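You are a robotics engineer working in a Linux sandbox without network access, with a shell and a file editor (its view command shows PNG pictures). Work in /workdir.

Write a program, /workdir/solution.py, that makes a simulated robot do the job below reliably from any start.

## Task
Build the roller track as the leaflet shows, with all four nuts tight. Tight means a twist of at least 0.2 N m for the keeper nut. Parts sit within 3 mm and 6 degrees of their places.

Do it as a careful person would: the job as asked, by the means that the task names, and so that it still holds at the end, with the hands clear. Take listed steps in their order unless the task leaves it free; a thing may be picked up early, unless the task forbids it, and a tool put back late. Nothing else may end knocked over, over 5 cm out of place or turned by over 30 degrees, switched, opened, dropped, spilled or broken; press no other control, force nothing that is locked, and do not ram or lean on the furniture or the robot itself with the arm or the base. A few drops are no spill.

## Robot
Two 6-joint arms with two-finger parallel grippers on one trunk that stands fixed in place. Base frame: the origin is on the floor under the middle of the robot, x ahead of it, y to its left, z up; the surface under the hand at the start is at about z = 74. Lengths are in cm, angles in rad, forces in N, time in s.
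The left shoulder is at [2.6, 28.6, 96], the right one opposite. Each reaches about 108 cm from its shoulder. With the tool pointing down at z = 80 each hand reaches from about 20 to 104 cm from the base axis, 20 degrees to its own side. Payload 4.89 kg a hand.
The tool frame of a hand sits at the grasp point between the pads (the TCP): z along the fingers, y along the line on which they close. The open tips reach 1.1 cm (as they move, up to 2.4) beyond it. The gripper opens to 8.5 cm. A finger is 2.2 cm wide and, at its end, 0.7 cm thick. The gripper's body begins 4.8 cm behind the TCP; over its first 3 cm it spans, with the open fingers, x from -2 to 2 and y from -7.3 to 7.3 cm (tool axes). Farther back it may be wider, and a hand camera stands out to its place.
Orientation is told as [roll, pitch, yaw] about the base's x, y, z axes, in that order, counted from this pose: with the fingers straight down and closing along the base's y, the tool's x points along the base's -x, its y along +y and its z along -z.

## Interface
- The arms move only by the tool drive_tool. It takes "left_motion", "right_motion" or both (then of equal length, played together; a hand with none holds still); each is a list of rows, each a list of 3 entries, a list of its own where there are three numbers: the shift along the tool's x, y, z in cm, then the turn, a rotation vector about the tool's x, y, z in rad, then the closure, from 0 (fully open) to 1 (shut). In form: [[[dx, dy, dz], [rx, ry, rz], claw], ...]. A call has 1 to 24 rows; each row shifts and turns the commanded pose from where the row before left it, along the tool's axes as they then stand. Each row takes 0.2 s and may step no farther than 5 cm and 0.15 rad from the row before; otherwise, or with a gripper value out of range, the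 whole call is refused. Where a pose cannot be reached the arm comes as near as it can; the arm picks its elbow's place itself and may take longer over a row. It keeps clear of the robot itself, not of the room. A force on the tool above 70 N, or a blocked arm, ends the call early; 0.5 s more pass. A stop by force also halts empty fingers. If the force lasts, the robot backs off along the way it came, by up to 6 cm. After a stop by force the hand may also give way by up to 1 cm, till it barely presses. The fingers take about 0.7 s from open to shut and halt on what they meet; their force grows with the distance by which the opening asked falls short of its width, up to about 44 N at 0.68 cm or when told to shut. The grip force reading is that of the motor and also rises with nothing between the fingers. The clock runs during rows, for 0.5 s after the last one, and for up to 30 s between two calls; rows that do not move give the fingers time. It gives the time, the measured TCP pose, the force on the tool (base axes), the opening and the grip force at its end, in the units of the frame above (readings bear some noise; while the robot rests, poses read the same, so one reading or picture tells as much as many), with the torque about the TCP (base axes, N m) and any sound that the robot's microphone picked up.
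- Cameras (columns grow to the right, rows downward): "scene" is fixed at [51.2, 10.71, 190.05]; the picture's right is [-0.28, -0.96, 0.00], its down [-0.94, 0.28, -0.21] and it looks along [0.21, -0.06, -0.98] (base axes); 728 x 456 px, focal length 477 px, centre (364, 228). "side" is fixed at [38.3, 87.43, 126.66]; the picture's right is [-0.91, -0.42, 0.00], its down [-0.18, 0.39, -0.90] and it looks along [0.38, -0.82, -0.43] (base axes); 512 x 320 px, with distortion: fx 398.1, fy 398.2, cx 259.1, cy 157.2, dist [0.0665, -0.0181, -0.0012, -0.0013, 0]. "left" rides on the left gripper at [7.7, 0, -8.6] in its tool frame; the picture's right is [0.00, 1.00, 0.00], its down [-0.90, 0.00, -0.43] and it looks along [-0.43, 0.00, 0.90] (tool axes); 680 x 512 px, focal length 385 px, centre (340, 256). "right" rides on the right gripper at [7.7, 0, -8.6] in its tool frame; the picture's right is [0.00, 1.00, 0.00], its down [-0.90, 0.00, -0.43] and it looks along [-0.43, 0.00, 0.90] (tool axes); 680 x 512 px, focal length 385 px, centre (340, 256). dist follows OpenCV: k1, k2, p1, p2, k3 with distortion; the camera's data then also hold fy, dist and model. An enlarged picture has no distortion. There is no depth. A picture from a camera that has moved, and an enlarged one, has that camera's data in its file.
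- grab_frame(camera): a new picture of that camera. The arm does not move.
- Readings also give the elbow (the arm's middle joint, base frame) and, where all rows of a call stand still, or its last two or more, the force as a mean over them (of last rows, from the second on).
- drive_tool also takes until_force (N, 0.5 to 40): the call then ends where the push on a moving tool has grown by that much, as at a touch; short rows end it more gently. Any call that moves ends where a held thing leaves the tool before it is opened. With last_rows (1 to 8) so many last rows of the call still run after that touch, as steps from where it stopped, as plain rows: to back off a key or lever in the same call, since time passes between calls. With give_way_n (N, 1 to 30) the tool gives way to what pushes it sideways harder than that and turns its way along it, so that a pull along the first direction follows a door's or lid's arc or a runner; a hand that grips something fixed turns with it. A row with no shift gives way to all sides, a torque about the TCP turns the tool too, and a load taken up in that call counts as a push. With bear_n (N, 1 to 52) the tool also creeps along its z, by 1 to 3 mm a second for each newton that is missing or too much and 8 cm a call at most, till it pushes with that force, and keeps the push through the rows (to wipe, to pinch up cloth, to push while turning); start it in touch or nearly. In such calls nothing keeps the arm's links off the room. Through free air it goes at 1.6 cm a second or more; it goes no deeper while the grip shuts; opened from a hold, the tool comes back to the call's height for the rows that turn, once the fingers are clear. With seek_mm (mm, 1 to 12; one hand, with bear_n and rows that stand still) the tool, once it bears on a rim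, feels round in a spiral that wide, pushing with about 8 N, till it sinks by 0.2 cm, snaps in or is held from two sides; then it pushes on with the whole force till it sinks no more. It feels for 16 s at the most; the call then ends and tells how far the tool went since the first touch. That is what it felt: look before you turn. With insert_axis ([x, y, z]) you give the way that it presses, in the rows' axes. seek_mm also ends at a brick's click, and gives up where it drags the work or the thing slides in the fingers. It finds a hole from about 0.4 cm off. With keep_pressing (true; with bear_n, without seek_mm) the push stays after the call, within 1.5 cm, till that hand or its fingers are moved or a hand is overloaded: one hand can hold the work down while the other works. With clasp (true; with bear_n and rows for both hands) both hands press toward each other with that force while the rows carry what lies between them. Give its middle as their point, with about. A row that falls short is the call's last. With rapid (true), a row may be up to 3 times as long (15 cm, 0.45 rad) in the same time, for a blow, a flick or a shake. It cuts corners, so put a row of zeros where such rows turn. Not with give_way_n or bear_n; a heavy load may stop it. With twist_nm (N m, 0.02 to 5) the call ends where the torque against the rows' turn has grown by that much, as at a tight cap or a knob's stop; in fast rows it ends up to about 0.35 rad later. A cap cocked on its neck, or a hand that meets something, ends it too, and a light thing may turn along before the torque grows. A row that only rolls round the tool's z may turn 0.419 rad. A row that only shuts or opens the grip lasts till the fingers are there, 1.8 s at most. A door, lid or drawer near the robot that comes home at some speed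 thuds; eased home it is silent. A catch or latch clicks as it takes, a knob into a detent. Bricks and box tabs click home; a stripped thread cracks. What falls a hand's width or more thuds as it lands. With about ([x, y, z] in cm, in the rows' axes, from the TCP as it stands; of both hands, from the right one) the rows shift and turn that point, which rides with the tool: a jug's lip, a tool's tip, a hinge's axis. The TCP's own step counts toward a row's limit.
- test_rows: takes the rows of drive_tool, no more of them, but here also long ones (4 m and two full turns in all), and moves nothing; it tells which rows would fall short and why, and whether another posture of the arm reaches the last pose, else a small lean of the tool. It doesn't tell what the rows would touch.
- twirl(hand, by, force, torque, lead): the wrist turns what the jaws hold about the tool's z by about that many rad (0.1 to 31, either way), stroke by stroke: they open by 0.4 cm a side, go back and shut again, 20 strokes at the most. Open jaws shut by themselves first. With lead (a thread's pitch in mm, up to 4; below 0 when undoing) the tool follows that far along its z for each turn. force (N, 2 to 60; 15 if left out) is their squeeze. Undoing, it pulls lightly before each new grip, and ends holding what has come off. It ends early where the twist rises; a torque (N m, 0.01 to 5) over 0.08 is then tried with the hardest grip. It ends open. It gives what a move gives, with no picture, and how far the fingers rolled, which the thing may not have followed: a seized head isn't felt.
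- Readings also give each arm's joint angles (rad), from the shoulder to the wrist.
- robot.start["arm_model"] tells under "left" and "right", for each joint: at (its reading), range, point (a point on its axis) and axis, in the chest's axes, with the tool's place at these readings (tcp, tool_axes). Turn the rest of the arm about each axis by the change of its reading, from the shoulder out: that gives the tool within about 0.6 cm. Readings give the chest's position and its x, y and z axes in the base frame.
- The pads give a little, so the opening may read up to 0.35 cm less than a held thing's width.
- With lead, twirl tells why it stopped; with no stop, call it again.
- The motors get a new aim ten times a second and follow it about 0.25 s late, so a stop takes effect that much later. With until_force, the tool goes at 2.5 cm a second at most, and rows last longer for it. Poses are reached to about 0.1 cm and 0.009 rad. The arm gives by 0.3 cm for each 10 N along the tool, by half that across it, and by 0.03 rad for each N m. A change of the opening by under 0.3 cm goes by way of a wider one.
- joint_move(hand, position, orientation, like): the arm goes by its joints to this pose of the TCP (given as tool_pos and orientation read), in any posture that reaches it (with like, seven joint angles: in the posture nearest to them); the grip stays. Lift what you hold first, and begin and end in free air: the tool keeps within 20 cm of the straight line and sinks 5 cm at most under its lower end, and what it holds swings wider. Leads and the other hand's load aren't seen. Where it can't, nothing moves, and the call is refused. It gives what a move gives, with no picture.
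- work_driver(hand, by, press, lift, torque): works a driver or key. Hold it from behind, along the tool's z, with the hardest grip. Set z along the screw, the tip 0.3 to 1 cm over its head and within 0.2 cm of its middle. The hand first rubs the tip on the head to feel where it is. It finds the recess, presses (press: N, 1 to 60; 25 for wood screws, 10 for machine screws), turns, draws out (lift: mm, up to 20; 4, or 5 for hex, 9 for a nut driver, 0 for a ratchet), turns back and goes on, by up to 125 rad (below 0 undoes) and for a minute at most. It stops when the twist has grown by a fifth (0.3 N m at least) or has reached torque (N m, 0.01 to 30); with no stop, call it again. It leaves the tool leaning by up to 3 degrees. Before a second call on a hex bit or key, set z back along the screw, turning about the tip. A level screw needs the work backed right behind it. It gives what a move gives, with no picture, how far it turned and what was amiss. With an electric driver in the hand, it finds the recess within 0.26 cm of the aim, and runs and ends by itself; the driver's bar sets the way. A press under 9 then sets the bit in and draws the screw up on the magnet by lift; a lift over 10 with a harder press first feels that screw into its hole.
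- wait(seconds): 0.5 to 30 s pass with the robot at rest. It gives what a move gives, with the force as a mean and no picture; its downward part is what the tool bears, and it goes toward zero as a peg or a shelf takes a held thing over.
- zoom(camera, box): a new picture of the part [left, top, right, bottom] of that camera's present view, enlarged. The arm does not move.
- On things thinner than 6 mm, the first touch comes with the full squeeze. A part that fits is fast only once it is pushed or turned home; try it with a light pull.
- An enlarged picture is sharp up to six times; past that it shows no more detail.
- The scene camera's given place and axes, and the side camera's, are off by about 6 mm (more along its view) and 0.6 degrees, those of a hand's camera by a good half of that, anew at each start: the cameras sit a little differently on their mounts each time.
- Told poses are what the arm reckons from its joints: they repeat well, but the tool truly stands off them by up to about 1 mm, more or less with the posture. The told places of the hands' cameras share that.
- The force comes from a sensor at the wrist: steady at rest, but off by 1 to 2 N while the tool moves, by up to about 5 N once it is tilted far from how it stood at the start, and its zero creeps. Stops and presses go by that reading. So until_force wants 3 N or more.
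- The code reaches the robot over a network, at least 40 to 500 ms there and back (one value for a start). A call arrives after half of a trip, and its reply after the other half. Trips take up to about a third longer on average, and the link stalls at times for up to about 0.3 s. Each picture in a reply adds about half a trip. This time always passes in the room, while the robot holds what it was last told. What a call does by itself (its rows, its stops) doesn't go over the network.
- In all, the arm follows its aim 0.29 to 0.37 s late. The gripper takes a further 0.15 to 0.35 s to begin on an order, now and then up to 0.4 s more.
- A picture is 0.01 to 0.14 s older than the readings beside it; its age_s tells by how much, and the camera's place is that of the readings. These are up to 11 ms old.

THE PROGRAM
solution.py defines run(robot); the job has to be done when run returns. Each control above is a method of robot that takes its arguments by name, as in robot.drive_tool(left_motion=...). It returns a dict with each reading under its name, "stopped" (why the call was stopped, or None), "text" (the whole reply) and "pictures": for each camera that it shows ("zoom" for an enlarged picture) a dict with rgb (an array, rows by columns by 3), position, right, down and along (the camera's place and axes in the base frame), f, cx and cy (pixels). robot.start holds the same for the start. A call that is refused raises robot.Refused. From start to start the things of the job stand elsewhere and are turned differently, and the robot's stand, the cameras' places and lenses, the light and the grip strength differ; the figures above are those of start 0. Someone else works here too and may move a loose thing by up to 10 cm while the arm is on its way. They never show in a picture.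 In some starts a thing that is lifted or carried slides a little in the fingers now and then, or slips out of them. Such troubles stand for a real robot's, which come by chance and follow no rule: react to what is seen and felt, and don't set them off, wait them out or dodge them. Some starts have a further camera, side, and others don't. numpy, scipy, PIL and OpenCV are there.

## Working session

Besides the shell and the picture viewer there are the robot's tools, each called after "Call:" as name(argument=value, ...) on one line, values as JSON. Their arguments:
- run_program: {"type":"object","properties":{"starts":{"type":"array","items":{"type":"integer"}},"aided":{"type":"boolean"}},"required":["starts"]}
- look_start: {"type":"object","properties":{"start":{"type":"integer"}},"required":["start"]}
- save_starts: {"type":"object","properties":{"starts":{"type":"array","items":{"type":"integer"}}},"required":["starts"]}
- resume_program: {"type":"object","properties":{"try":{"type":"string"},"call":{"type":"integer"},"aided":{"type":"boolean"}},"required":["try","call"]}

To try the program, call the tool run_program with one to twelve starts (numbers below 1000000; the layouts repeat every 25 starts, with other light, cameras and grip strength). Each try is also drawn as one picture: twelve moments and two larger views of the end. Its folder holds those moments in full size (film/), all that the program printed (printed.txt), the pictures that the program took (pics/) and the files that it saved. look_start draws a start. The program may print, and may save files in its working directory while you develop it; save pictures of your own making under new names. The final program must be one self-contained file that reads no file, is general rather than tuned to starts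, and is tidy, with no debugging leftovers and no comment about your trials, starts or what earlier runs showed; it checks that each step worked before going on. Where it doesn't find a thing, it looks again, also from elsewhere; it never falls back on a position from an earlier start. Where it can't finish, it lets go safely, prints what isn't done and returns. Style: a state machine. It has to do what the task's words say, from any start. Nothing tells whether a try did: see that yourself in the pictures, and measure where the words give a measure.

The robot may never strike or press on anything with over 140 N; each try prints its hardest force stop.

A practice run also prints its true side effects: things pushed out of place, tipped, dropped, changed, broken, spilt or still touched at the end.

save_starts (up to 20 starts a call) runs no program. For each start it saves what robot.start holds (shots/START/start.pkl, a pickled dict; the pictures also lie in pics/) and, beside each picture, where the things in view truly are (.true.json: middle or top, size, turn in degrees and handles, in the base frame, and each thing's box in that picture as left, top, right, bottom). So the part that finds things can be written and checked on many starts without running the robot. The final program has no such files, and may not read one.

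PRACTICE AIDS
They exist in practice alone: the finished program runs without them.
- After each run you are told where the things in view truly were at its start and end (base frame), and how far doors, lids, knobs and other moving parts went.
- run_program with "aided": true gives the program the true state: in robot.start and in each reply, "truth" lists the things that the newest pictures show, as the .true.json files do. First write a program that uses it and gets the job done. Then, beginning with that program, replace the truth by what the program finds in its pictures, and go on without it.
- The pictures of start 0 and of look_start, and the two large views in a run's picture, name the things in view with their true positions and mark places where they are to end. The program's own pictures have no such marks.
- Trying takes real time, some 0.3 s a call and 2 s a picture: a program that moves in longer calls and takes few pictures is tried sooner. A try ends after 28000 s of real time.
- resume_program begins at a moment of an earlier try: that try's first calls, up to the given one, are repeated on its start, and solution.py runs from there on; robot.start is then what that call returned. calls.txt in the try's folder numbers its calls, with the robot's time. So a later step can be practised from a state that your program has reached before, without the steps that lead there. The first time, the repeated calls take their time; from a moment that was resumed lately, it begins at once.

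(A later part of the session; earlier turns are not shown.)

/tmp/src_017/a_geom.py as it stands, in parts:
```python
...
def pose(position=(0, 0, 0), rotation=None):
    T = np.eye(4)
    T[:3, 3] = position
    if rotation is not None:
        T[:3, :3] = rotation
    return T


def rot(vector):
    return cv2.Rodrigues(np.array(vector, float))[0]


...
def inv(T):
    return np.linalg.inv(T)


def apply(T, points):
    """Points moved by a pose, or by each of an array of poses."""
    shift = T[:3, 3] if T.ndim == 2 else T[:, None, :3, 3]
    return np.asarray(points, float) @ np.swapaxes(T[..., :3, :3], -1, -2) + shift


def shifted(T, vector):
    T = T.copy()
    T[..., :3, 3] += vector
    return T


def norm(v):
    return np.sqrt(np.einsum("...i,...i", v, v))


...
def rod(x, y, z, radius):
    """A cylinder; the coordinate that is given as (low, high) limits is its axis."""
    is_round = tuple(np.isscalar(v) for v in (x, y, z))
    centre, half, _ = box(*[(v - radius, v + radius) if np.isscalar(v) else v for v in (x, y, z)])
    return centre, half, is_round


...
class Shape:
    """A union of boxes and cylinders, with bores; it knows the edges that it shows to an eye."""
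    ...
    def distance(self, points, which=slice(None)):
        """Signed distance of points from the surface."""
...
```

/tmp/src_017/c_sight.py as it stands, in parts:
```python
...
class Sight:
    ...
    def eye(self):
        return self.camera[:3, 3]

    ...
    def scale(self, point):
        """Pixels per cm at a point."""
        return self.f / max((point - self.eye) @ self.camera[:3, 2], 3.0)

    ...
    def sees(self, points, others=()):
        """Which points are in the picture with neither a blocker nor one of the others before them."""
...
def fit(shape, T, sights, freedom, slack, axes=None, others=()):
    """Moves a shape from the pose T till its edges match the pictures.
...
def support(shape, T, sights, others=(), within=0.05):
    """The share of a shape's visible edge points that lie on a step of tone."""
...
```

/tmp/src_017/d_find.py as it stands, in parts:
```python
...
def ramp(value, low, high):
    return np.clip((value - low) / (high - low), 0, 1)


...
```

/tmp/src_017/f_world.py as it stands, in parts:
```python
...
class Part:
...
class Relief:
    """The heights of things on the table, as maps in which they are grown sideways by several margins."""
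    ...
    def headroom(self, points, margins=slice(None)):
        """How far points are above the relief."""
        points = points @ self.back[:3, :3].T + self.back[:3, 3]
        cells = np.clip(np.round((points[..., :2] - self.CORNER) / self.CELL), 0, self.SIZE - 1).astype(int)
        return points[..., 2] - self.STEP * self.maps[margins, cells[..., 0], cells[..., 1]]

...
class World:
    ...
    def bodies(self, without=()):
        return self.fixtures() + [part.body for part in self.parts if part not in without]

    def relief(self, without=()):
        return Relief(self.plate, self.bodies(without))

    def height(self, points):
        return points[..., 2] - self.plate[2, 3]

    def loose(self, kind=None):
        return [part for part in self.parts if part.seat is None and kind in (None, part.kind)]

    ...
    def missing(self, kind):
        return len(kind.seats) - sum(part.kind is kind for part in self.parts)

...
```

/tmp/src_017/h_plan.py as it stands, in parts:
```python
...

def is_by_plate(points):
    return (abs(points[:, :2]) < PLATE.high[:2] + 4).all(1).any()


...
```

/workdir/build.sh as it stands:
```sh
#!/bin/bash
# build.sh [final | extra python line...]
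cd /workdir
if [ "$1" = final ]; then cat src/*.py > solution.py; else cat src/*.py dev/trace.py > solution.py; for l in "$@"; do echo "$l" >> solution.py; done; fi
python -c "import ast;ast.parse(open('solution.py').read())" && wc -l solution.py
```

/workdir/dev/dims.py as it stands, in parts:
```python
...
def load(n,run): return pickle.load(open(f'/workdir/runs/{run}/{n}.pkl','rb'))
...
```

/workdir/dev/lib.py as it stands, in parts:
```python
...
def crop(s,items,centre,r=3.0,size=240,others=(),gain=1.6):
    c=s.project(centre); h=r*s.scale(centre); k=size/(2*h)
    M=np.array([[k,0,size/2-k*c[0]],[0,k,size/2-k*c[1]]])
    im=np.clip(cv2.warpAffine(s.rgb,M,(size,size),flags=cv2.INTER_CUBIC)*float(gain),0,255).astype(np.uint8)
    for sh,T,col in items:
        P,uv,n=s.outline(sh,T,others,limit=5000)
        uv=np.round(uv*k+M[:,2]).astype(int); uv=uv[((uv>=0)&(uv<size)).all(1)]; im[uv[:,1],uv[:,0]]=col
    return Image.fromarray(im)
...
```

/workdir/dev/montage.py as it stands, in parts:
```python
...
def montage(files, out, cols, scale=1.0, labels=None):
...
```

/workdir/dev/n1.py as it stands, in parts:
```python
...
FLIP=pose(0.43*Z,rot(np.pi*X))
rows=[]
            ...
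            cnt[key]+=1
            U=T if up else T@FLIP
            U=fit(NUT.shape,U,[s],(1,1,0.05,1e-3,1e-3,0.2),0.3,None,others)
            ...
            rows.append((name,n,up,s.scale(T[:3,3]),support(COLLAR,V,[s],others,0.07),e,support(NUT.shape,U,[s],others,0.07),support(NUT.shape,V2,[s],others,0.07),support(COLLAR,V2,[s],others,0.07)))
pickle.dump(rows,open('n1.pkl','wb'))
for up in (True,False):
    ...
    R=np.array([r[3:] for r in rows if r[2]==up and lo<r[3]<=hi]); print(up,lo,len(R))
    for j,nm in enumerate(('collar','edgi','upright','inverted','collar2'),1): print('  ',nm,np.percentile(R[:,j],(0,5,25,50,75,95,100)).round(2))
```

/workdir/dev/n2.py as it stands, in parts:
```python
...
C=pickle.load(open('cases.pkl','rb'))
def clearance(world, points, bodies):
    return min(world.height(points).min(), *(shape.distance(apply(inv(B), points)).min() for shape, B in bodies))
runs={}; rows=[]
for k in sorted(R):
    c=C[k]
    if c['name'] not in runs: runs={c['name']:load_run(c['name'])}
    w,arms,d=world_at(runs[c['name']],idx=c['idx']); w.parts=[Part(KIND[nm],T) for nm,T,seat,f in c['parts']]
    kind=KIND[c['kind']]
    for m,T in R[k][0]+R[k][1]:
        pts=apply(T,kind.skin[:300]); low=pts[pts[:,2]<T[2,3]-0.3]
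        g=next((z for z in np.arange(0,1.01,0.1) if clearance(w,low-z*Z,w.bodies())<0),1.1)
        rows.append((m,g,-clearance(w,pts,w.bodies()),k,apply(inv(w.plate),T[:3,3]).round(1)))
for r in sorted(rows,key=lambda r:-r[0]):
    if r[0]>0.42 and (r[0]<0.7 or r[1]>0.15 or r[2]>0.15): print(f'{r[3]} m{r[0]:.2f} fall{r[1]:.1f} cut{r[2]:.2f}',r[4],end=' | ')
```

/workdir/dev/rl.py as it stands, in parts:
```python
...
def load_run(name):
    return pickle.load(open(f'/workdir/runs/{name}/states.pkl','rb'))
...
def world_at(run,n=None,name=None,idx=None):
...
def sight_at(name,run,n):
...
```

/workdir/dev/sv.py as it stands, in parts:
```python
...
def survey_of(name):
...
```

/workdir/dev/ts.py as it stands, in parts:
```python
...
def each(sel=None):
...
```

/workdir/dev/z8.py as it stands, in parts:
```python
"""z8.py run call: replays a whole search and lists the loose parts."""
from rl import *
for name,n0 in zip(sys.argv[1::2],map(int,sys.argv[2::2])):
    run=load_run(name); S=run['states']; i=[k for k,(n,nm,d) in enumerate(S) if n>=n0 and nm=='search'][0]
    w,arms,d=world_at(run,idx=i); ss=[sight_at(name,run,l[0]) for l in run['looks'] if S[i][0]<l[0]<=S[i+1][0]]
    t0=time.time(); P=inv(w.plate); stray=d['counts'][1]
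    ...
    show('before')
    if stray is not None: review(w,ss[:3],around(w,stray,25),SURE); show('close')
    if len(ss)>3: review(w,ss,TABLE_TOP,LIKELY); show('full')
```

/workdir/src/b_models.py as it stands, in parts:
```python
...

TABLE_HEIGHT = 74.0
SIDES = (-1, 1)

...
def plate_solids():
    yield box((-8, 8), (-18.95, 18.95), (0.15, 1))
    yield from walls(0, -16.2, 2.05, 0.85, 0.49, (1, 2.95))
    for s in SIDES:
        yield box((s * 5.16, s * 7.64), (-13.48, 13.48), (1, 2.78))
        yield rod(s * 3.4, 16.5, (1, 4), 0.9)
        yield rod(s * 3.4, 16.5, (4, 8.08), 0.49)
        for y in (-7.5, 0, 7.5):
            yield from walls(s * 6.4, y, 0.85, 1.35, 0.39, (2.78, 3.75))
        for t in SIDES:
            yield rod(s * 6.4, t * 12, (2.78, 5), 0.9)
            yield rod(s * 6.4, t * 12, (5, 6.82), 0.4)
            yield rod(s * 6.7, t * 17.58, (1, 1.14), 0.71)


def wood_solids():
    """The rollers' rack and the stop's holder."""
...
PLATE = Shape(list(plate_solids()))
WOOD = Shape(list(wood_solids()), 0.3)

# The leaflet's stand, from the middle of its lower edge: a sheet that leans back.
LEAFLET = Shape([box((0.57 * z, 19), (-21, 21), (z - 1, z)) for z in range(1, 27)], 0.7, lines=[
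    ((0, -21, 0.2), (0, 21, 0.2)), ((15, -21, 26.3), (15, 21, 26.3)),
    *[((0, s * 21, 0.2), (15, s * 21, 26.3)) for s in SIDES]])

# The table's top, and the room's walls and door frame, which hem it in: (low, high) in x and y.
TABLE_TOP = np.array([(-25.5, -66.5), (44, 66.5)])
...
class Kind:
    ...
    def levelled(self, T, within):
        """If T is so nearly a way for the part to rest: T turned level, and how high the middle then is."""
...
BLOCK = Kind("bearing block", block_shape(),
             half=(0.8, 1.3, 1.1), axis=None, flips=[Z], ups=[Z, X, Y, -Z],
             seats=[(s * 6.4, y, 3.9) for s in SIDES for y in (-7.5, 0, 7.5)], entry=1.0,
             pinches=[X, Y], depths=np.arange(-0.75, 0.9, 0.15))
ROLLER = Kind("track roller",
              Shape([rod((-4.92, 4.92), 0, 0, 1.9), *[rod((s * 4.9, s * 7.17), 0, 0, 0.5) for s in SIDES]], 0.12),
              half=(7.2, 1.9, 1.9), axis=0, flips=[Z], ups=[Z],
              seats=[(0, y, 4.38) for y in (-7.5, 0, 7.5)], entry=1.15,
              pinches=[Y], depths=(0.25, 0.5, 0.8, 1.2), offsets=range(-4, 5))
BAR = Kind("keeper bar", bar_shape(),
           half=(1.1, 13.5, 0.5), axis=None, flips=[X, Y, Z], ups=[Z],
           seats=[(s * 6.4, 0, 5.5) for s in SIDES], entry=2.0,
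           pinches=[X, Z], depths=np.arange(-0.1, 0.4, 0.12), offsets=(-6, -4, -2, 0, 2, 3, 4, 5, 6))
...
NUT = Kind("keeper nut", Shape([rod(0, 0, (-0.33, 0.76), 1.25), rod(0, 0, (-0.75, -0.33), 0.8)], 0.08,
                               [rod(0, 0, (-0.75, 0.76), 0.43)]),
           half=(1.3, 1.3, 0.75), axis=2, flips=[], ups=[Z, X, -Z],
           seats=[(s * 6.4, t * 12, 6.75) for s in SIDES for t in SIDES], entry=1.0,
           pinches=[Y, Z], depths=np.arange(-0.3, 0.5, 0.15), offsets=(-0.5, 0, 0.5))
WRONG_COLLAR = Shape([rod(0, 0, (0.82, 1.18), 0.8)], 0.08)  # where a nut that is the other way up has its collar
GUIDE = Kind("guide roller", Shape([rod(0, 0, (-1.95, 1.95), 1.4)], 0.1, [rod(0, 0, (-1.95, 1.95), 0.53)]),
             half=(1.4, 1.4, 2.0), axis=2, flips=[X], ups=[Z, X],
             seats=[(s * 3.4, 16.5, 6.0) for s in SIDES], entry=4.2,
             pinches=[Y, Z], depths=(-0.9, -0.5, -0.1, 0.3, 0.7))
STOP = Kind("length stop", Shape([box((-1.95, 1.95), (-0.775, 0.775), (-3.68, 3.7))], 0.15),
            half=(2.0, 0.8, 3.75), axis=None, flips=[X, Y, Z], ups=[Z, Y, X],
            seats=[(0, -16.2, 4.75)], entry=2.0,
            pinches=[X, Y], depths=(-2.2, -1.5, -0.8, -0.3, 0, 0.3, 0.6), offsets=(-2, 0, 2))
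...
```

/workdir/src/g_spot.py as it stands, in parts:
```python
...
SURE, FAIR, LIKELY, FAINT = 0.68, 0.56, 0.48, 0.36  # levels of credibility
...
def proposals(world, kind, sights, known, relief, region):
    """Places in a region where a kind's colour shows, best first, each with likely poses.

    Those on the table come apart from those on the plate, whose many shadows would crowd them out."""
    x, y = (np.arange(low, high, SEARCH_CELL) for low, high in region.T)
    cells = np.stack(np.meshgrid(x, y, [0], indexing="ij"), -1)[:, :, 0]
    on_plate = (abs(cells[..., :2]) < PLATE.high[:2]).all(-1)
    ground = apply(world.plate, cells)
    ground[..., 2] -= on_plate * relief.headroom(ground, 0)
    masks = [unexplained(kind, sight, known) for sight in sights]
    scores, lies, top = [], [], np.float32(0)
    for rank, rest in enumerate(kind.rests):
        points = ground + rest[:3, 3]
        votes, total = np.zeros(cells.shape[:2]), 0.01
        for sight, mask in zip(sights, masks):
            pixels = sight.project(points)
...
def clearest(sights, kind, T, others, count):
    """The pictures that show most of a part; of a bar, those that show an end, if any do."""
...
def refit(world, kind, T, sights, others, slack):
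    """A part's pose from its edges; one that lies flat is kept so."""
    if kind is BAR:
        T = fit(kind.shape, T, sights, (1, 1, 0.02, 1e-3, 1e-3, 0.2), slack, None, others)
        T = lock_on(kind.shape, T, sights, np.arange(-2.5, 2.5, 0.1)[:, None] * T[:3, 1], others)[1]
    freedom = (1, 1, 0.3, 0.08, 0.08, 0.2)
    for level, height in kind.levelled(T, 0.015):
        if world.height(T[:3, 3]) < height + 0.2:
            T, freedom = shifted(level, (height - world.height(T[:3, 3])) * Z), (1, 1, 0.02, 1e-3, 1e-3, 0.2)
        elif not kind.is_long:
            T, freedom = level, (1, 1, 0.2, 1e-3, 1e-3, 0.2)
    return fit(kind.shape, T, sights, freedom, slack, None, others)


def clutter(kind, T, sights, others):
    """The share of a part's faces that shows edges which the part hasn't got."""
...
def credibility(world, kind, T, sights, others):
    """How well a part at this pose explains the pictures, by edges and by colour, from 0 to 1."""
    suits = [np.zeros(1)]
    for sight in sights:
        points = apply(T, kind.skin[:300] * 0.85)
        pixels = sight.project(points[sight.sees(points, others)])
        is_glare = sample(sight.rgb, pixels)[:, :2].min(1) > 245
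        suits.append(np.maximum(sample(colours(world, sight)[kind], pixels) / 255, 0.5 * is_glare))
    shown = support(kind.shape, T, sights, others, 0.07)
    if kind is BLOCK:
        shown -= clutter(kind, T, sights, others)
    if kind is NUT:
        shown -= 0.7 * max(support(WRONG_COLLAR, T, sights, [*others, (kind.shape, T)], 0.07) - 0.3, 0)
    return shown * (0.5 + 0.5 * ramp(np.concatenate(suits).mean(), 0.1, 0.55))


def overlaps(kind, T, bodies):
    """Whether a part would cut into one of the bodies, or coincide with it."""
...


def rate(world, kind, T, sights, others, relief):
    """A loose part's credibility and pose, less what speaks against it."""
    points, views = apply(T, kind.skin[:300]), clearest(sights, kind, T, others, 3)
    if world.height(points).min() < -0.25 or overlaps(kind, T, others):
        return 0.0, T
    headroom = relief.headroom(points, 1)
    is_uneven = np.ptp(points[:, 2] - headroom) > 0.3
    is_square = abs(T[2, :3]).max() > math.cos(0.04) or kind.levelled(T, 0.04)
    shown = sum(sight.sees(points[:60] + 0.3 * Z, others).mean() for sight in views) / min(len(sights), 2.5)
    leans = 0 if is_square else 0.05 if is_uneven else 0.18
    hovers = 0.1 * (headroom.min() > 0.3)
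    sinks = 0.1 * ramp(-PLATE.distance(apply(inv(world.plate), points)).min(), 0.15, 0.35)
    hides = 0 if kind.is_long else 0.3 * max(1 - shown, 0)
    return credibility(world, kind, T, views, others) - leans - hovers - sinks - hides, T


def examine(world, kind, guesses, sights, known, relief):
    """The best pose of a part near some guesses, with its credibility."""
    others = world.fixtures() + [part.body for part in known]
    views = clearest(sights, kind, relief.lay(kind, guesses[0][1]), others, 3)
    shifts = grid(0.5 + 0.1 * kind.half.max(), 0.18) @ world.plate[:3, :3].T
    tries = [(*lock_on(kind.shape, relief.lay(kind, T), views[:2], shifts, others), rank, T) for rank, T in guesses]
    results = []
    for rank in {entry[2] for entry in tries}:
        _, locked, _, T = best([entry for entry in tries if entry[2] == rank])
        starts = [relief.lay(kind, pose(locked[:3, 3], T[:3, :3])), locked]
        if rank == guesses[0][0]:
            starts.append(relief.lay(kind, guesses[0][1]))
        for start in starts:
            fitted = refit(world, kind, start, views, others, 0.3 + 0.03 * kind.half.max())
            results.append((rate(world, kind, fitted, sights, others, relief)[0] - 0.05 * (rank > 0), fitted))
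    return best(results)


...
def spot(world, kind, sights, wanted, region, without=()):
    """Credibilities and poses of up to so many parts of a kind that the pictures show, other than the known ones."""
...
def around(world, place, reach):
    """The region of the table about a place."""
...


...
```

```bash
cd /workdir && python - <<'E'
p='src/g_spot.py'; s=open(p).read()
old=s[s.index('def rate('):s.index('def examine(')]
new='''def clearance(world, points, bodies):
    """The least distance of points from the table and the bodies; below nought if they cut into one."""
    return min(world.height(points).min(), *(shape.distance(apply(inv(B), points)).min() for shape, B in bodies))


def rate(world, kind, T, sights, others, relief):
    """A loose part's credibility and pose, less what speaks against it."""
    skin, views = apply(T, kind.skin), clearest(sights, kind, T, others, 3)
    if world.height(skin).min() < -0.25 or overlaps(kind, T, others):
        return 0.0, T
    is_uneven = np.ptp(skin[:, 2] - relief.headroom(skin, 1)) > 0.3
    is_square = abs(T[2, :3]).max() > math.cos(0.04) or kind.levelled(T, 0.04)
    shown = sum(sight.sees(skin[:60] + 0.3 * Z, others).mean() for sight in views) / min(len(sights), 2.5)
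    leans = 0 if is_square else 0.05 if is_uneven else 0.18
    hovers = 0.15 * (clearance(world, skin[skin[:, 2] < T[2, 3] - 0.3] - 0.35 * Z, others) > 0)
    cuts_in = 0.12 * ramp(-clearance(world, skin[:300], others), 0.18, 0.35)
    hides = 0 if kind.is_long else 0.3 * max(1 - shown, 0)
    return credibility(world, kind, T, views, others) - leans - hovers - cuts_in - hides, T


'''
s=s.replace(old,new); open(p,'w').write(s)
E
cd dev; export OPENBLAS_NUM_THREADS=1; mkdir -p old; mv tb?.pkl old/; cat > n3.py <<'E'
from ts import *
C=pickle.load(open('cases.pkl','rb'))
sel=[k for k,c in enumerate(C) if 'block' in c['kind']][int(sys.argv[1])::4]
for k,c,w,kind,ss,arms in each(sel):
    reg=around(w,c['hint'],25); want=max(1,w.missing(kind)) if c['name']>'016' else 1
    found=spot(w,kind,ss,want,reg)
    t=c['truth']
    print(k,c['name'][:3],[round(m,2) for m,T in found],'err',[round(min(norm(T[:3,3]-x['centre']) for x in t),1) for m,T in found] if t else None,end=' | ',flush=True)
E
(timeout 550 python n3.py 0 > o1.txt 2>&1 & SRC=/tmp/src_017 timeout 550 python n3.py 0 > o2.txt 2>&1; wait); cat o1.txt; echo; cat o2.txt
```

```text
2 010 [np.float64(0.78)] err None | 8 010 [] err None | 12 010 [] err None | 16 010 [] err None | 24 010 [np.float64(0.8)] err None | 33 011 [np.float64(0.7)] err None | 41 011 [0.0] err None | 50 015 [np.float64(0.77)] err [np.float64(0.1)] | 54 015 [np.float64(0.88)] err [np.float64(0.1)] | 58 015 [np.float64(0.66)] err [np.float64(0.2)] | 66 015 [np.float64(0.84)] err [np.float64(0.0)] | 73 015 [np.float64(0.78)] err [np.float64(0.2)] | 81 015 [np.float64(0.79)] err [np.float64(0.1)] | 85 015 [np.float64(0.7)] err [np.float64(0.3)] | 92 015 [np.float64(0.64)] err [np.float64(0.1)] | 96 015 [np.float64(0.77)] err [np.float64(0.1)] | 100 015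 [np.float64(0.74)] err [np.float64(0.1)] | 105 015 [np.float64(0.78)] err [np.float64(0.1)] | 115 016 [np.float64(0.74)] err [np.float64(0.0)] | 136 016 [np.float64(0.81)] err [np.float64(0.0)] | 145 016 [np.float64(0.81)] err [np.float64(0.1)] | 168 017 [np.float64(0.86)] err [np.float64(0.1)] | 190 017 [np.float64(0.77)] err [np.float64(0.1)] | 204 017 [np.float64(0.7)] err [np.float64(0.1)] | 213 017 [np.float64(0.8)] err [np.float64(0.1)] | 
2 010 [np.float64(0.78)] err None | 8 010 [] err None | 12 010 [] err None | 16 010 [] err None | 24 010 [np.float64(0.8)] err None | 33 011 [np.float64(0.7)] err None | 41 011 [np.float64(-0.0)] err None | 50 015 [np.float64(0.77)] err [np.float64(0.1)] | 54 015 [np.float64(0.88)] err [np.float64(0.1)] | 58 015 [np.float64(0.66)] err [np.float64(0.2)] | 66 015 [np.float64(0.84)] err [np.float64(0.0)] | 73 015 [np.float64(0.78)] err [np.float64(0.2)] | 81 015 [np.float64(0.79)] err [np.float64(0.1)] | 85 015 [np.float64(0.7)] err [np.float64(0.3)] | 92 015 [np.float64(0.71)] err [np.float64(0.1)] | 96 015 [np.float64(0.89)] err [np.float64(0.1)] | 100 015 [np.float64(0.74)] err [np.float64(0.1)] | 105 015 [np.float64(0.78)] err [np.float64(0.1)] | 115 016 [np.float64(0.74)] err [np.float64(0.0)] | 136 016 [np.float64(0.81)] err [np.float64(0.0)] | 145 016 [np.float64(0.81)] err [np.float64(0.1)] | 168 017 [np.float64(0.86)] err [np.float64(0.1)] | 190 017 [np.float64(0.77)] err [np.float64(0.1)] | 204 017 [np.float64(0.7)] err [np.float64(0.1)] | 213 017 [np.float64(0.8)] err [np.float64(0.1)] | 
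```

```bash
cd /workdir/dev; export OPENBLAS_NUM_THREADS=1; cat svall.py sv.py | head -50; cat > n4.py <<'E'
from sv import *
for name in sys.argv[1:]:
    _,w,_,ss=survey_of(name); w.parts=[]; out=[]
    for kind in (BAR, STOP, ROLLER, BLOCK, GUIDE, NUT):
        f=spot(w,kind,ss,len(kind.seats),TABLE_TOP); w.parts+=[Part(kind,T) for m,T in f if m>LIKELY]; out.append(kind.name.split()[1][:2]+' '+' '.join(f'{m*100:.0f}' for m,T in f))
    print(name,len(w.parts),' | '.join(out),flush=True)
E
(timeout 560 python n4.py 017_start150 017_start153 017_start159 017_start164 016_start131 011_start75 011_start92 > o1.txt 2>&1 & SRC=/tmp/src_017 timeout 560 python n4.py 017_start150 017_start153 017_start159 017_start164 016_start131 011_start75 011_start92 > o2.txt 2>&1; wait); cat o1.txt; echo; cat o2.txt
```

```text
from sv import *
for name in sys.argv[1:]:
    run,w,arms,ss=survey_of(name); old=w.parts; w.parts=[]; t0=time.time()
    review(w,ss,TABLE_TOP,LIKELY)
    far=[(p.kind.name,round(min(norm(q.place-p.place) for q in w.parts if q.kind is p.kind),2)) for p in old]
    bars=w.loose(BAR)
    print(name,len(w.parts),[f for f in far if f[1]>0.2],f'{time.time()-t0:.0f}s',flush=True)
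"""Replays the review after the survey of recorded runs."""
from rl import *
def survey_of(name):
    run=load_run(name)
    i=[k for k,(n,nm,d) in enumerate(run['states']) if nm=='choose'][0]
    w,arms,d=world_at(run,idx=i); n=run['states'][i][0]
    ss=[sight_at(name,run,l[0]) for l in run['looks'] if l[0]<=n]
    for s in ss:
        a=[a for a in arms if a.side==s.arm.side][0]
        s.arm.tint=a.tint; s.camera=s.tool@a.mount
    return run,w,arms,ss
if __name__=='__main__':
    run,w,arms,ss=survey_of(sys.argv[1])
    print([p.kind.name for p in w.parts])
    w.parts=[]
    relief=Relief(w.plate,[b for b in w.bodies() if b[0] is not LEAFLET])
    for g in itertools.islice(proposals(w,BAR,ss,[],TABLE_TOP),4):
        m,T=examine(w,BAR,g,ss,[],relief); print('prop',m,T[:3,3],T[2,:3])
    for m,T in itertools.islice(examine_bars(w,ss,[],relief),3): print('trace',m,T[:3,3],T[2,:3])
    print([p.pose[:3,3] for p in spot(w,BAR,ss,2)])
017_start150 18 ba 95 90 | st 97 | ro 74 73 71 | bl 90 87 86 85 82 57 | ro 93 89 | nu 96 95 90 85
017_start153 18 ba 96 96 | st 93 | ro 74 71 58 | bl 89 88 88 87 85 84 | ro 98 88 | nu 96 95 94 91
017_start159 18 ba 82 79 | st 74 | ro 74 67 66 | bl 82 80 78 71 68 64 | ro 97 92 | nu 93 91 89 81
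017_start164 18 ba 88 83 | st 86 | ro 76 74 70 | bl 87 81 80 77 74 69 | ro 91 88 | nu 94 91 89 89
016_start131 17 ba 83 81 | st 94 | ro 80 74 71 | bl 93 88 87 85 82 29 | ro 94 91 | nu 96 94 87 84
011_start75 18 ba 86 63 | st 88 | ro 76 72 71 | bl 82 81 78 78 72 56 | ro 92 77 | nu 90 89 87 84
011_start92 17 ba 91 76 | st 96 | ro 70 61 44 | bl 85 85 82 80 73 70 | ro 87 86 | nu 95 93 90 73

017_start150 18 ba 95 90 | st 97 | ro 74 73 71 | bl 90 87 86 85 82 57 | ro 93 89 | nu 96 95 90 85
017_start153 18 ba 96 96 | st 93 | ro 74 71 58 | bl 89 88 88 87 85 84 | ro 98 88 | nu 96 95 94 91
017_start159 18 ba 82 79 | st 74 | ro 74 67 66 | bl 82 80 78 71 68 64 | ro 97 92 | nu 93 91 89 81
017_start164 18 ba 88 83 | st 86 | ro 76 74 70 | bl 87 81 80 77 74 69 | ro 91 88 | nu 94 91 89 89
016_start131 17 ba 83 81 | st 94 | ro 80 74 71 | bl 93 88 87 85 82 29 | ro 94 91 | nu 96 94 87 84
011_start75 18 ba 86 63 | st 88 | ro 76 72 71 | bl 82 81 78 78 72 56 | ro 92 77 | nu 90 89 87 84
011_start92 18 ba 91 76 | st 96 | ro 70 63 51 | bl 85 85 82 80 73 70 | ro 87 86 | nu 95 93 90 73
```

```bash
cd /workdir/dev; export OPENBLAS_NUM_THREADS=1; cat > n5.py <<'E'
from sv import *
ims=[];lab=[]
for name,kind in (('011_start92',ROLLER),('017_start153',ROLLER),('016_start131',BLOCK),('017_start150',BLOCK),('011_start75',BLOCK)):
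    _,w,_,ss=survey_of(name); old=[p for p in w.parts if p.kind is kind]; w.parts=[p for p in w.parts if p.kind is not kind]
    f=spot(w,kind,ss,len(kind.seats),TABLE_TOP); m,T=f[-1]; others=w.bodies()
    print(name,round(m,2),apply(inv(w.plate),T[:3,3]).round(2),[apply(inv(w.plate),p.place).round(1) for p in old if all(norm(p.place-B[:3,3])>0.3 for _,B in f[:-1])],round(clearance(w,apply(T,kind.skin),others),2))
    for s in (clearest(ss,kind,T,others,3)*3)[:3]: ims.append(crop(s,[(kind.shape,T,(255,0,0))],T[:3,3],r=1.8+kind.half.max(),size=300,others=others,gain=1.1)); lab.append(f'{name} {m:.2f}')
montage(ims,'m1.png',3,1,lab)
E
timeout 500 python n5.py
```

```text
011_start92 0.44 [-0.12  3.46  2.68] [array([-0.1,  3.6,  2.8])] -0.29
017_start153 0.58 [-14.57  49.19   1.92] [array([-14.6,  49.1,   1.9])] 0.01
016_start131 0.29 [-16.23 -55.23   1.1 ] [] -0.0
017_start150 0.57 [-15.91 -29.44   1.1 ] [array([-15.9, -29.4,   1.1])] -0.0
011_start75 0.56 [-15.97 -29.37   1.1 ] [array([-15.9, -29.4,   1.1])] -0.0
```

View /workdir/dev/m1.png

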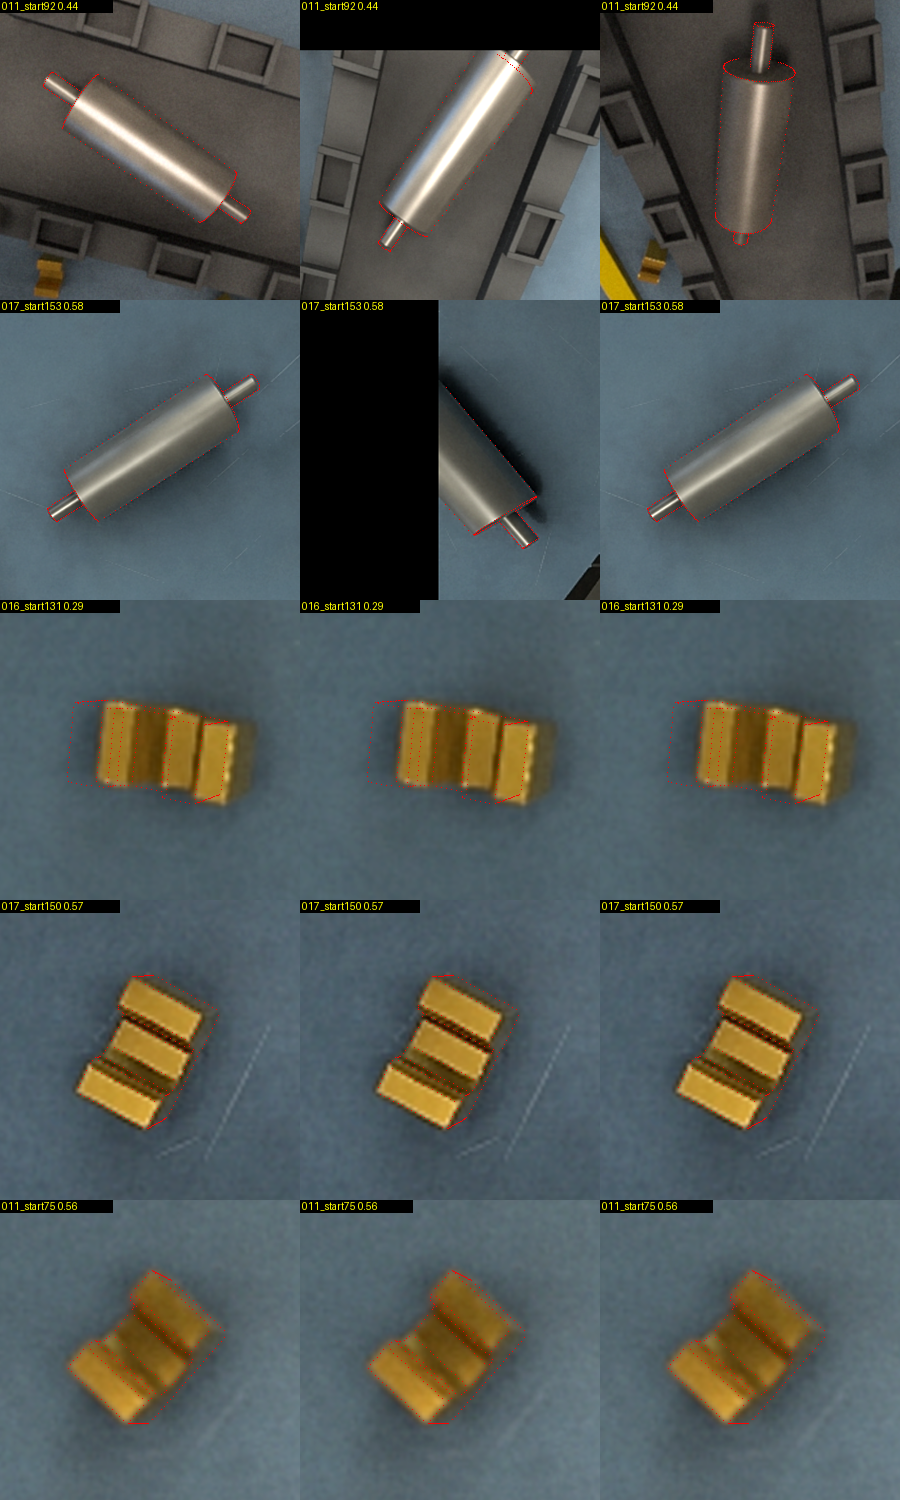

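```bash
cd /workdir && python - <<'E'
p='src/g_spot.py'; s=open(p).read()
old=s[s.index('    for level, height in kind.levelled(T, 0.015):'):s.index('        elif not kind.is_long:\n            T, freedom = level')]
new='''    for level, height in kind.levelled(T, 0.015):
        above_rest = world.height(T[:3, 3]) - PLATE_TOP * is_over_plate(apply(inv(world.plate), T[:3, 3])) - height
        if above_rest < 0.2:
            T, freedom = shifted(level, -above_rest * Z), (1, 1, 0.02, 1e-3, 1e-3, 0.2)
'''
s=s.replace(old,new)
s=s.replace("    on_plate = (abs(cells[..., :2]) < PLATE.high[:2]).all(-1)\n","    on_plate = is_over_plate(cells)\n")
open(p,'w').write(s)
p='src/b_models.py'; s=open(p).read()
s=s.replace('''WOOD = Shape(list(wood_solids()), 0.3)
''','''WOOD = Shape(list(wood_solids()), 0.3)


def is_over_plate(points, margin=0):
    return (abs(points[..., :2]) < PLATE.high[:2] + margin).all(-1)

''')
s=s.replace("TABLE_HEIGHT = 74.0\n","TABLE_HEIGHT, PLATE_TOP = 74.0, 1.0\n").replace("(-18.95, 18.95), (0.15, 1))","(-18.95, 18.95), (0.15, PLATE_TOP))")
open(p,'w').write(s)
p='src/h_plan.py'; s=open(p).read()
s=s.replace('''def is_by_plate(points):
    return (abs(points[:, :2]) < PLATE.high[:2] + 4).all(1).any()
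''','''def is_by_plate(points):
    return is_over_plate(points, 4).any()
''')
open(p,'w').write(s)
E
cd dev; export OPENBLAS_NUM_THREADS=1; (timeout 300 python n4.py 011_start92 > o1.txt 2>&1 & timeout 300 python z8.py 017_start159 580 017_start150 470 > o2.txt 2>&1; wait); cat o1.txt o2.txt; grep -n "search" ../runs/017_start150/trace.txt | head -20
```

```text
011_start92 17 ba 91 76 | st 96 | ro 70 61 41 | bl 85 85 82 80 73 70 | ro 87 86 | nu 95 93 90 73
017_start159 580 before [('nut', [6.65, -16.46, 2.3], np.float64(-0.0))] missing [] 0s
017_start159 580 close [('nut', [7.19, -15.41, 1.73], np.float64(1.0))] missing [] 4s
017_start150 494 before [('nut', [-8.58, -35.43, 0.72], np.float64(1.0)), ('nut', [-20.75, -44.79, 0.75], np.float64(1.0)), ('nut', [-18.72, 12.44, 1.27], np.float64(0.0))] missing ['keeper nut'] 0s
017_start150 494 close [('nut', [-8.58, -35.43, 0.72], np.float64(1.0)), ('nut', [-20.75, -44.79, 0.75], np.float64(1.0)), ('nut', [-18.72, 12.47, 1.29], np.float64(0.0))] missing ['keeper nut'] 28s
017_start150 494 full [('nut', [-8.57, -35.45, 0.76], np.float64(1.0)), ('nut', [-20.71, -44.8, 0.76], np.float64(1.0)), ('nut', [-18.72, 12.48, 1.29], np.float64(0.0))] missing ['keeper nut'] 53s
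78:[47] search
206:[110] search
271:[142] search
515:[257] search
552:[276] search
591:[296] search
677:[340] search
706:[355] search
837:[420] search
874:[439] search
967:[494] search
1089:[558] search
1293:[662] search
1353:[691] search
1429:[733] search
```

```bash
cd /workdir/dev; export OPENBLAS_NUM_THREADS=1; cat > n6.py <<'E'
from sv import *
name,n0='017_start159',580
run=load_run(name); S=run['states']; i=[k for k,(n,nm,d) in enumerate(S) if n>=n0 and nm=='search'][0]
w,arms,d=world_at(run,idx=i); ss=[sight_at(name,run,l[0]) for l in run['looks'] if S[i][0]<l[0]<=S[i+1][0]][:3]
P=inv(w.plate); part=w.loose(NUT)[0]; others=w.bodies([part]); relief=Relief(w.plate,[b for b in others if b[0] is not LEAFLET])
ims=[]
for R in (np.eye(3),rot(np.pi*X)):
    T=refit(w,NUT,w.plate@pose((7.22,-15.4,1.75),R),ss,others,0.3); v=clearest(ss,NUT,T,others,3)
    print(apply(P,T[:3,3]),len(v),'sup',[round(support(NUT.shape,T,[s],others,0.07),2) for s in v],'collar',[round(support(WRONG_COLLAR,T,[s],others+[(NUT.shape,T)],0.07),2) for s in v],rate(w,NUT,T,ss,others,relief)[0])
    ims+=[crop(s,[(NUT.shape,T,(255,0,0)),(WRONG_COLLAR,T,(0,255,0))][:1+(R[2,2]>0)],T[:3,3],r=2,size=400,others=others,gain=2) for s in v]
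_,w,_,ss=survey_of('011_start92'); w.parts=[p for p in w.parts if p.kind is not ROLLER]; others=w.bodies()
m,T=spot(w,ROLLER,ss,3,TABLE_TOP)[-1]; print(m,apply(inv(w.plate),T[:3,3]),T[2,:3]); v=clearest(ss,ROLLER,T,others,3)
print([round(support(ROLLER.shape,T,[s],others,0.07),2) for s in v],[round(credibility(w,ROLLER,T,[s],others),2) for s in v])
ims+=[crop(s,[(ROLLER.shape,T,(255,0,0))],T[:3,3],r=8,size=400,others=others,gain=1.3) for s in v]
montage(ims,'m1.png',3,1,['']*len(ims))
E
timeout 500 python n6.py
```

```text
[  7.195 -15.406   1.733] 3 sup [0.8, 0.68, 0.66] collar [0.44, 0.11, 0.47] 0.6911391621908135
[  7.236 -15.4     1.76 ] 3 sup [0.78, 0.67, 0.55] collar [0.0, 0.0, 0.0] 0.6760905852230886
0.40596302558587977 [-0.087  3.576  2.897] [-0. -0.  1.]
[0.44, 0.15, 0.54] [np.float64(0.44), np.float64(0.15), np.float64(0.54)]
```

View /workdir/dev/m1.png

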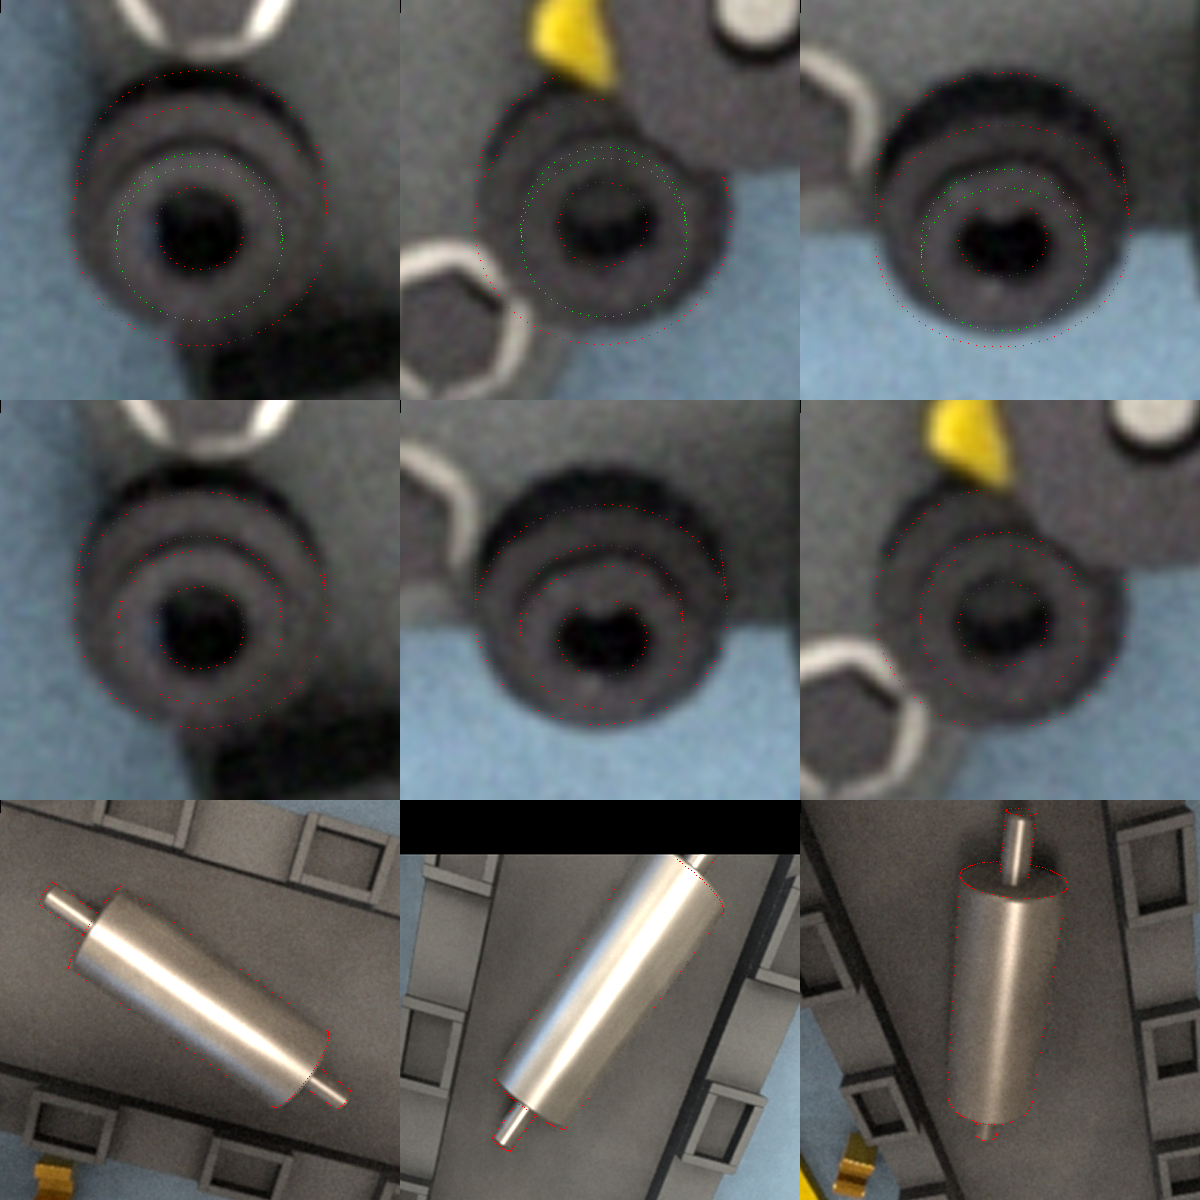

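```bash
cd /workdir/dev; export OPENBLAS_NUM_THREADS=1; python - <<'E'
s=open('n1.py').read()
a=s.index("            U=T if up else T@FLIP"); b=s.index("pickle.dump")
s=s[:a]+'''            U=fit(NUT.shape,pose(T[:3,3]),[s],(1,1,0.02,1e-3,1e-3,0.2),0.3,None,others)
            row=[]
            for r in (0.8,0.84):
                C=COLS[r]; c=[support(C,shifted(U,z*Z),[s],others,0.07) for z in (1.08,1.5)]; row+=[c[0],max(c)]
            rows.append((name,n,up,s.scale(T[:3,3]),*row,support(NUT.shape,U,[s],others,0.07)))
'''+s[b:].replace("('collar','edgi','upright','inverted','collar2')","('low.8','max.8','low.84','max.84','upright')")
s=s.replace("FLIP=","COLS={r:Shape([rod(0,0,(-0.75,-0.33),r)],0.08) for r in (0.8,0.84)}\nFLIP=")
open('n7.py','w').write(s)
E
cat > n8.py <<'E'
from ts import *
C=pickle.load(open('cases.pkl','rb'))
sel=[k for k,c in enumerate(C) if 'track' in c['kind']][::3]
for k,c,w,kind,ss,arms in each(sel):
    reg=around(w,c['hint'],25); out=[]
    for i in range(2):
        f=spot(w,kind,ss,1,reg)
        if not f: break
        m,T=f[0]; o=w.bodies(); v=clearest(ss,kind,T,o,3)
        out.append(f"{m:.2f}+{support(kind.shape,T,v,o,0.12)-support(kind.shape,T,v,o,0.07):.2f}"); w.parts.append(Part(kind,T))
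    print(k,out,end=' | ',flush=True)
E
(timeout 560 python n7.py > o1.txt 2>&1 & timeout 560 python n8.py > o2.txt 2>&1; wait); cat o1.txt o2.txt
```

```text
True 0 114
   low.8 [0.   0.   0.   0.01 0.02 0.08 0.13]
   max.8 [0.   0.   0.   0.02 0.07 0.21 0.28]
   low.84 [0.   0.   0.   0.01 0.03 0.13 0.17]
   max.84 [0.   0.   0.01 0.02 0.08 0.21 0.28]
   upright [0.73 0.84 0.92 0.94 0.95 0.96 0.97]
True 16 167
   low.8 [0.   0.   0.   0.03 0.08 0.16 0.23]
   max.8 [0.   0.   0.01 0.04 0.2  0.31 0.46]
   low.84 [0.   0.   0.01 0.03 0.08 0.16 0.3 ]
   max.84 [0.   0.   0.01 0.04 0.2  0.32 0.51]
   upright [0.69 0.85 0.9  0.92 0.94 0.96 0.98]
False 0 30
   low.8 [0.23 0.32 0.43 0.46 0.52 0.55 0.71]
   max.8 [0.37 0.42 0.55 0.58 0.62 0.71 0.73]
   low.84 [0.09 0.23 0.29 0.37 0.45 0.5  0.71]
   max.84 [0.32 0.45 0.5  0.61 0.65 0.7  0.73]
   upright [0.49 0.62 0.71 0.82 0.86 0.91 0.94]
False 16 78
   low.8 [0.25 0.37 0.51 0.56 0.61 0.69 0.75]
   max.8 [0.25 0.37 0.58 0.65 0.71 0.78 0.8 ]
   low.84 [0.2  0.29 0.37 0.45 0.51 0.74 0.79]
   max.84 [0.3  0.37 0.56 0.65 0.71 0.77 0.83]
   upright [0.38 0.43 0.55 0.62 0.7  0.82 0.88]
0 ['0.66+0.07', '0.01+0.00'] | 19 ['0.87+0.05', '0.07+0.04'] | 23 ['0.33+0.02'] | 30 ['0.74+0.02', '0.22+0.06'] | 42 ['0.71+0.06', '0.16+0.03'] | 61 ['0.70+0.06', '0.20+0.05'] | 68 ['0.75+0.02', '0.06+0.03'] | 76 ['0.79+0.06', '0.04+0.01'] | 80 ['0.63+0.09', '0.08+0.04'] | 91 ['0.77+0.03', '0.12+0.06'] | 109 ['0.75+0.05', '0.09+0.01'] | 147 ['0.82+0.04', '0.12+0.05'] | 180 ['0.80+0.06', '0.12+0.00'] | 229 ['0.81+0.06', '0.14+0.02'] | 
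```

```bash
cd /workdir && python - <<'E'
p='src/g_spot.py'; s=open(p).read()
old=s[s.index("    shown = support(kind.shape, T, sights, others, 0.07)\n"):s.index("    return shown * (0.5 + 0.5")]
new='''    shown = support(kind.shape, T, sights, others, 0.12 if kind is ROLLER else 0.07)
    if kind is BLOCK:
        shown -= clutter(kind, T, sights, others)
    if kind is NUT and T[2, 2] > 0.7:
        shown -= 0.8 * max(support(WRONG_COLLAR, T, sights, others, 0.07) - 0.18, 0)
'''
s=s.replace(old,new); open(p,'w').write(s)
p='src/b_models.py'; s=open(p).read()
s=s.replace("(0.82, 1.18), 0.8)","(0.33, 0.75), 0.8)"); open(p,'w').write(s)
E
cd dev; export OPENBLAS_NUM_THREADS=1; cat reg2.py; (timeout 400 python n4.py 011_start92 017_start153 017_start159 > o1.txt 2>&1 & timeout 400 python z8.py 017_start159 580 017_start150 420 017_start169 476 > o2.txt 2>&1; wait); cat o1.txt o2.txt
```

```text
"""Merits of the seat checks, held fits and plate finds of recorded runs, by kind."""
from sv import *
out=collections.defaultdict(list)
for name in sys.argv[1:]:
    run=load_run(name); S=run['states']; seen=set(); ns=[l[0] for l in run['looks']]
    o=told_sight(run['start']['pictures']['scene']); out['overview'].append(match_plate(o,guess_plate(o)[1],2.5)[1])
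    _,w,_,ss=survey_of(name); out['close'].append(support(PLATE,w.plate,[s for s in ss if norm(apply(inv(w.plate),s.eye)[:2])<15]))
    for i,(n,nm,d) in enumerate(S[:-1]):
        if nm not in ('confirm','line_up') or not [k for k in ns if k>n]: continue
        side,kn,T,width,pick,room,goal,seat,*_=d['move']; kind=KIND[kn]
        if (nm,kn,seat) in seen: continue
        seen.add((nm,kn,seat))
        w,arms,_=world_at(run,idx=i); s=sight_at(name,run,min(k for k in ns if k>n))
        if nm=='confirm':
            p=Part(kind,w.seat_pose(kind,seat)); realign(w,s,[o.body for o in (p,*w.parts)])
            out['seat '+kn].append(examine_seat(w,kind,seat,[s])[0])
        elif s.n<=S[i+1][0]: out['held '+kn].append(fit_held(kind,d['hold'],s,w.bodies())[0])
for k in sorted(out): v=np.sort(out[k]); print(k,len(v),(v[:5]*100).round().astype(int),round(100*np.median(v)))
011_start92 18 ba 91 76 | st 96 | ro 76 65 58 | bl 85 85 82 80 73 70 | ro 87 86 | nu 95 93 90 73
017_start153 18 ba 96 96 | st 93 | ro 79 71 62 | bl 89 88 88 87 85 84 | ro 98 88 | nu 96 95 94 91
017_start159 18 ba 82 79 | st 74 | ro 86 76 75 | bl 82 80 78 71 68 64 | ro 97 92 | nu 93 91 89 81
017_start159 580 before [('nut', [6.65, -16.46, 2.3], np.float64(-0.0))] missing [] 0s
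017_start159 580 close [('nut', [7.24, -15.4, 1.76], np.float64(-1.0))] missing [] 27s
017_start150 420 before [('nut', [-4.72, -28.67, 0.78], np.float64(1.0)), ('nut', [-8.62, -35.43, 0.78], np.float64(1.0)), ('nut', [-20.77, -44.79, 0.77], np.float64(1.0))] missing ['keeper nut'] 0s
017_start150 420 close [('nut', [-4.72, -28.67, 0.78], np.float64(1.0)), ('nut', [-8.62, -35.43, 0.78], np.float64(1.0)), ('nut', [-20.77, -44.79, 0.77], np.float64(1.0)), ('nut', [-18.74, 12.46, 1.3], np.float64(0.0))] missing [] 20s
017_start169 476 before [('nut', [-17.44, -12.54, 0.74], np.float64(-1.0))] missing ['keeper nut'] 0s
017_start169 476 close [('nut', [-17.44, -12.55, 0.78], np.float64(-1.0)), ('nut', [-3.64, -17.22, 2.17], np.float64(0.63))] missing ['keeper nut'] 26s
017_start169 476 full [('nut', [-17.43, -12.57, 0.75], np.float64(-1.0)), ('nut', [-3.65, -17.22, 2.12], np.float64(0.62))] missing ['keeper nut'] 76s
```

```bash
cd /workdir/dev; export OPENBLAS_NUM_THREADS=1; (timeout 500 python z8.py 017_start150 439 > o1.txt 2>&1 & timeout 500 python reg2.py 017_start150 017_start156 017_start159 017_start160 017_start164 017_start167 011_start92 011_start75 > o2.txt 2>&1; wait); cat o1.txt; grep seat o2.txt
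```

```text
017_start150 439 before [('nut', [-8.62, -35.43, 0.78], np.float64(1.0)), ('nut', [-20.77, -44.79, 0.77], np.float64(1.0)), ('nut', [-18.74, 12.46, 1.3], np.float64(0.0))] missing ['keeper nut'] 0s
017_start150 439 close [('nut', [-8.62, -35.43, 0.78], np.float64(1.0)), ('nut', [-20.77, -44.79, 0.77], np.float64(1.0)), ('nut', [-18.74, 12.39, 1.31], np.float64(-0.0))] missing ['keeper nut'] 26s
017_start150 439 full [('nut', [-8.58, -35.43, 0.72], np.float64(1.0)), ('nut', [-20.75, -44.79, 0.75], np.float64(1.0)), ('nut', [-18.72, 12.44, 1.27], np.float64(0.0)), ('nut', [-5.76, -16.02, 2.02], np.float64(-0.95))] missing [] 58s
seat bearing block 48 [72 75 78 78 78] 85
seat guide roller 11 [74 86 87 87 88] 89
seat keeper bar 15 [81 86 90 91 92] 94
seat keeper nut 27 [83 86 86 87 87] 91
seat length stop 6 [90 92 95 95 96] 95
seat track roller 24 [80 82 86 86 86] 89
```

```bash
cd /workdir && ./build.sh && rm -rf /tmp/src_018 && cp -r src /tmp/src_018
```

```text
2409 solution.py
```

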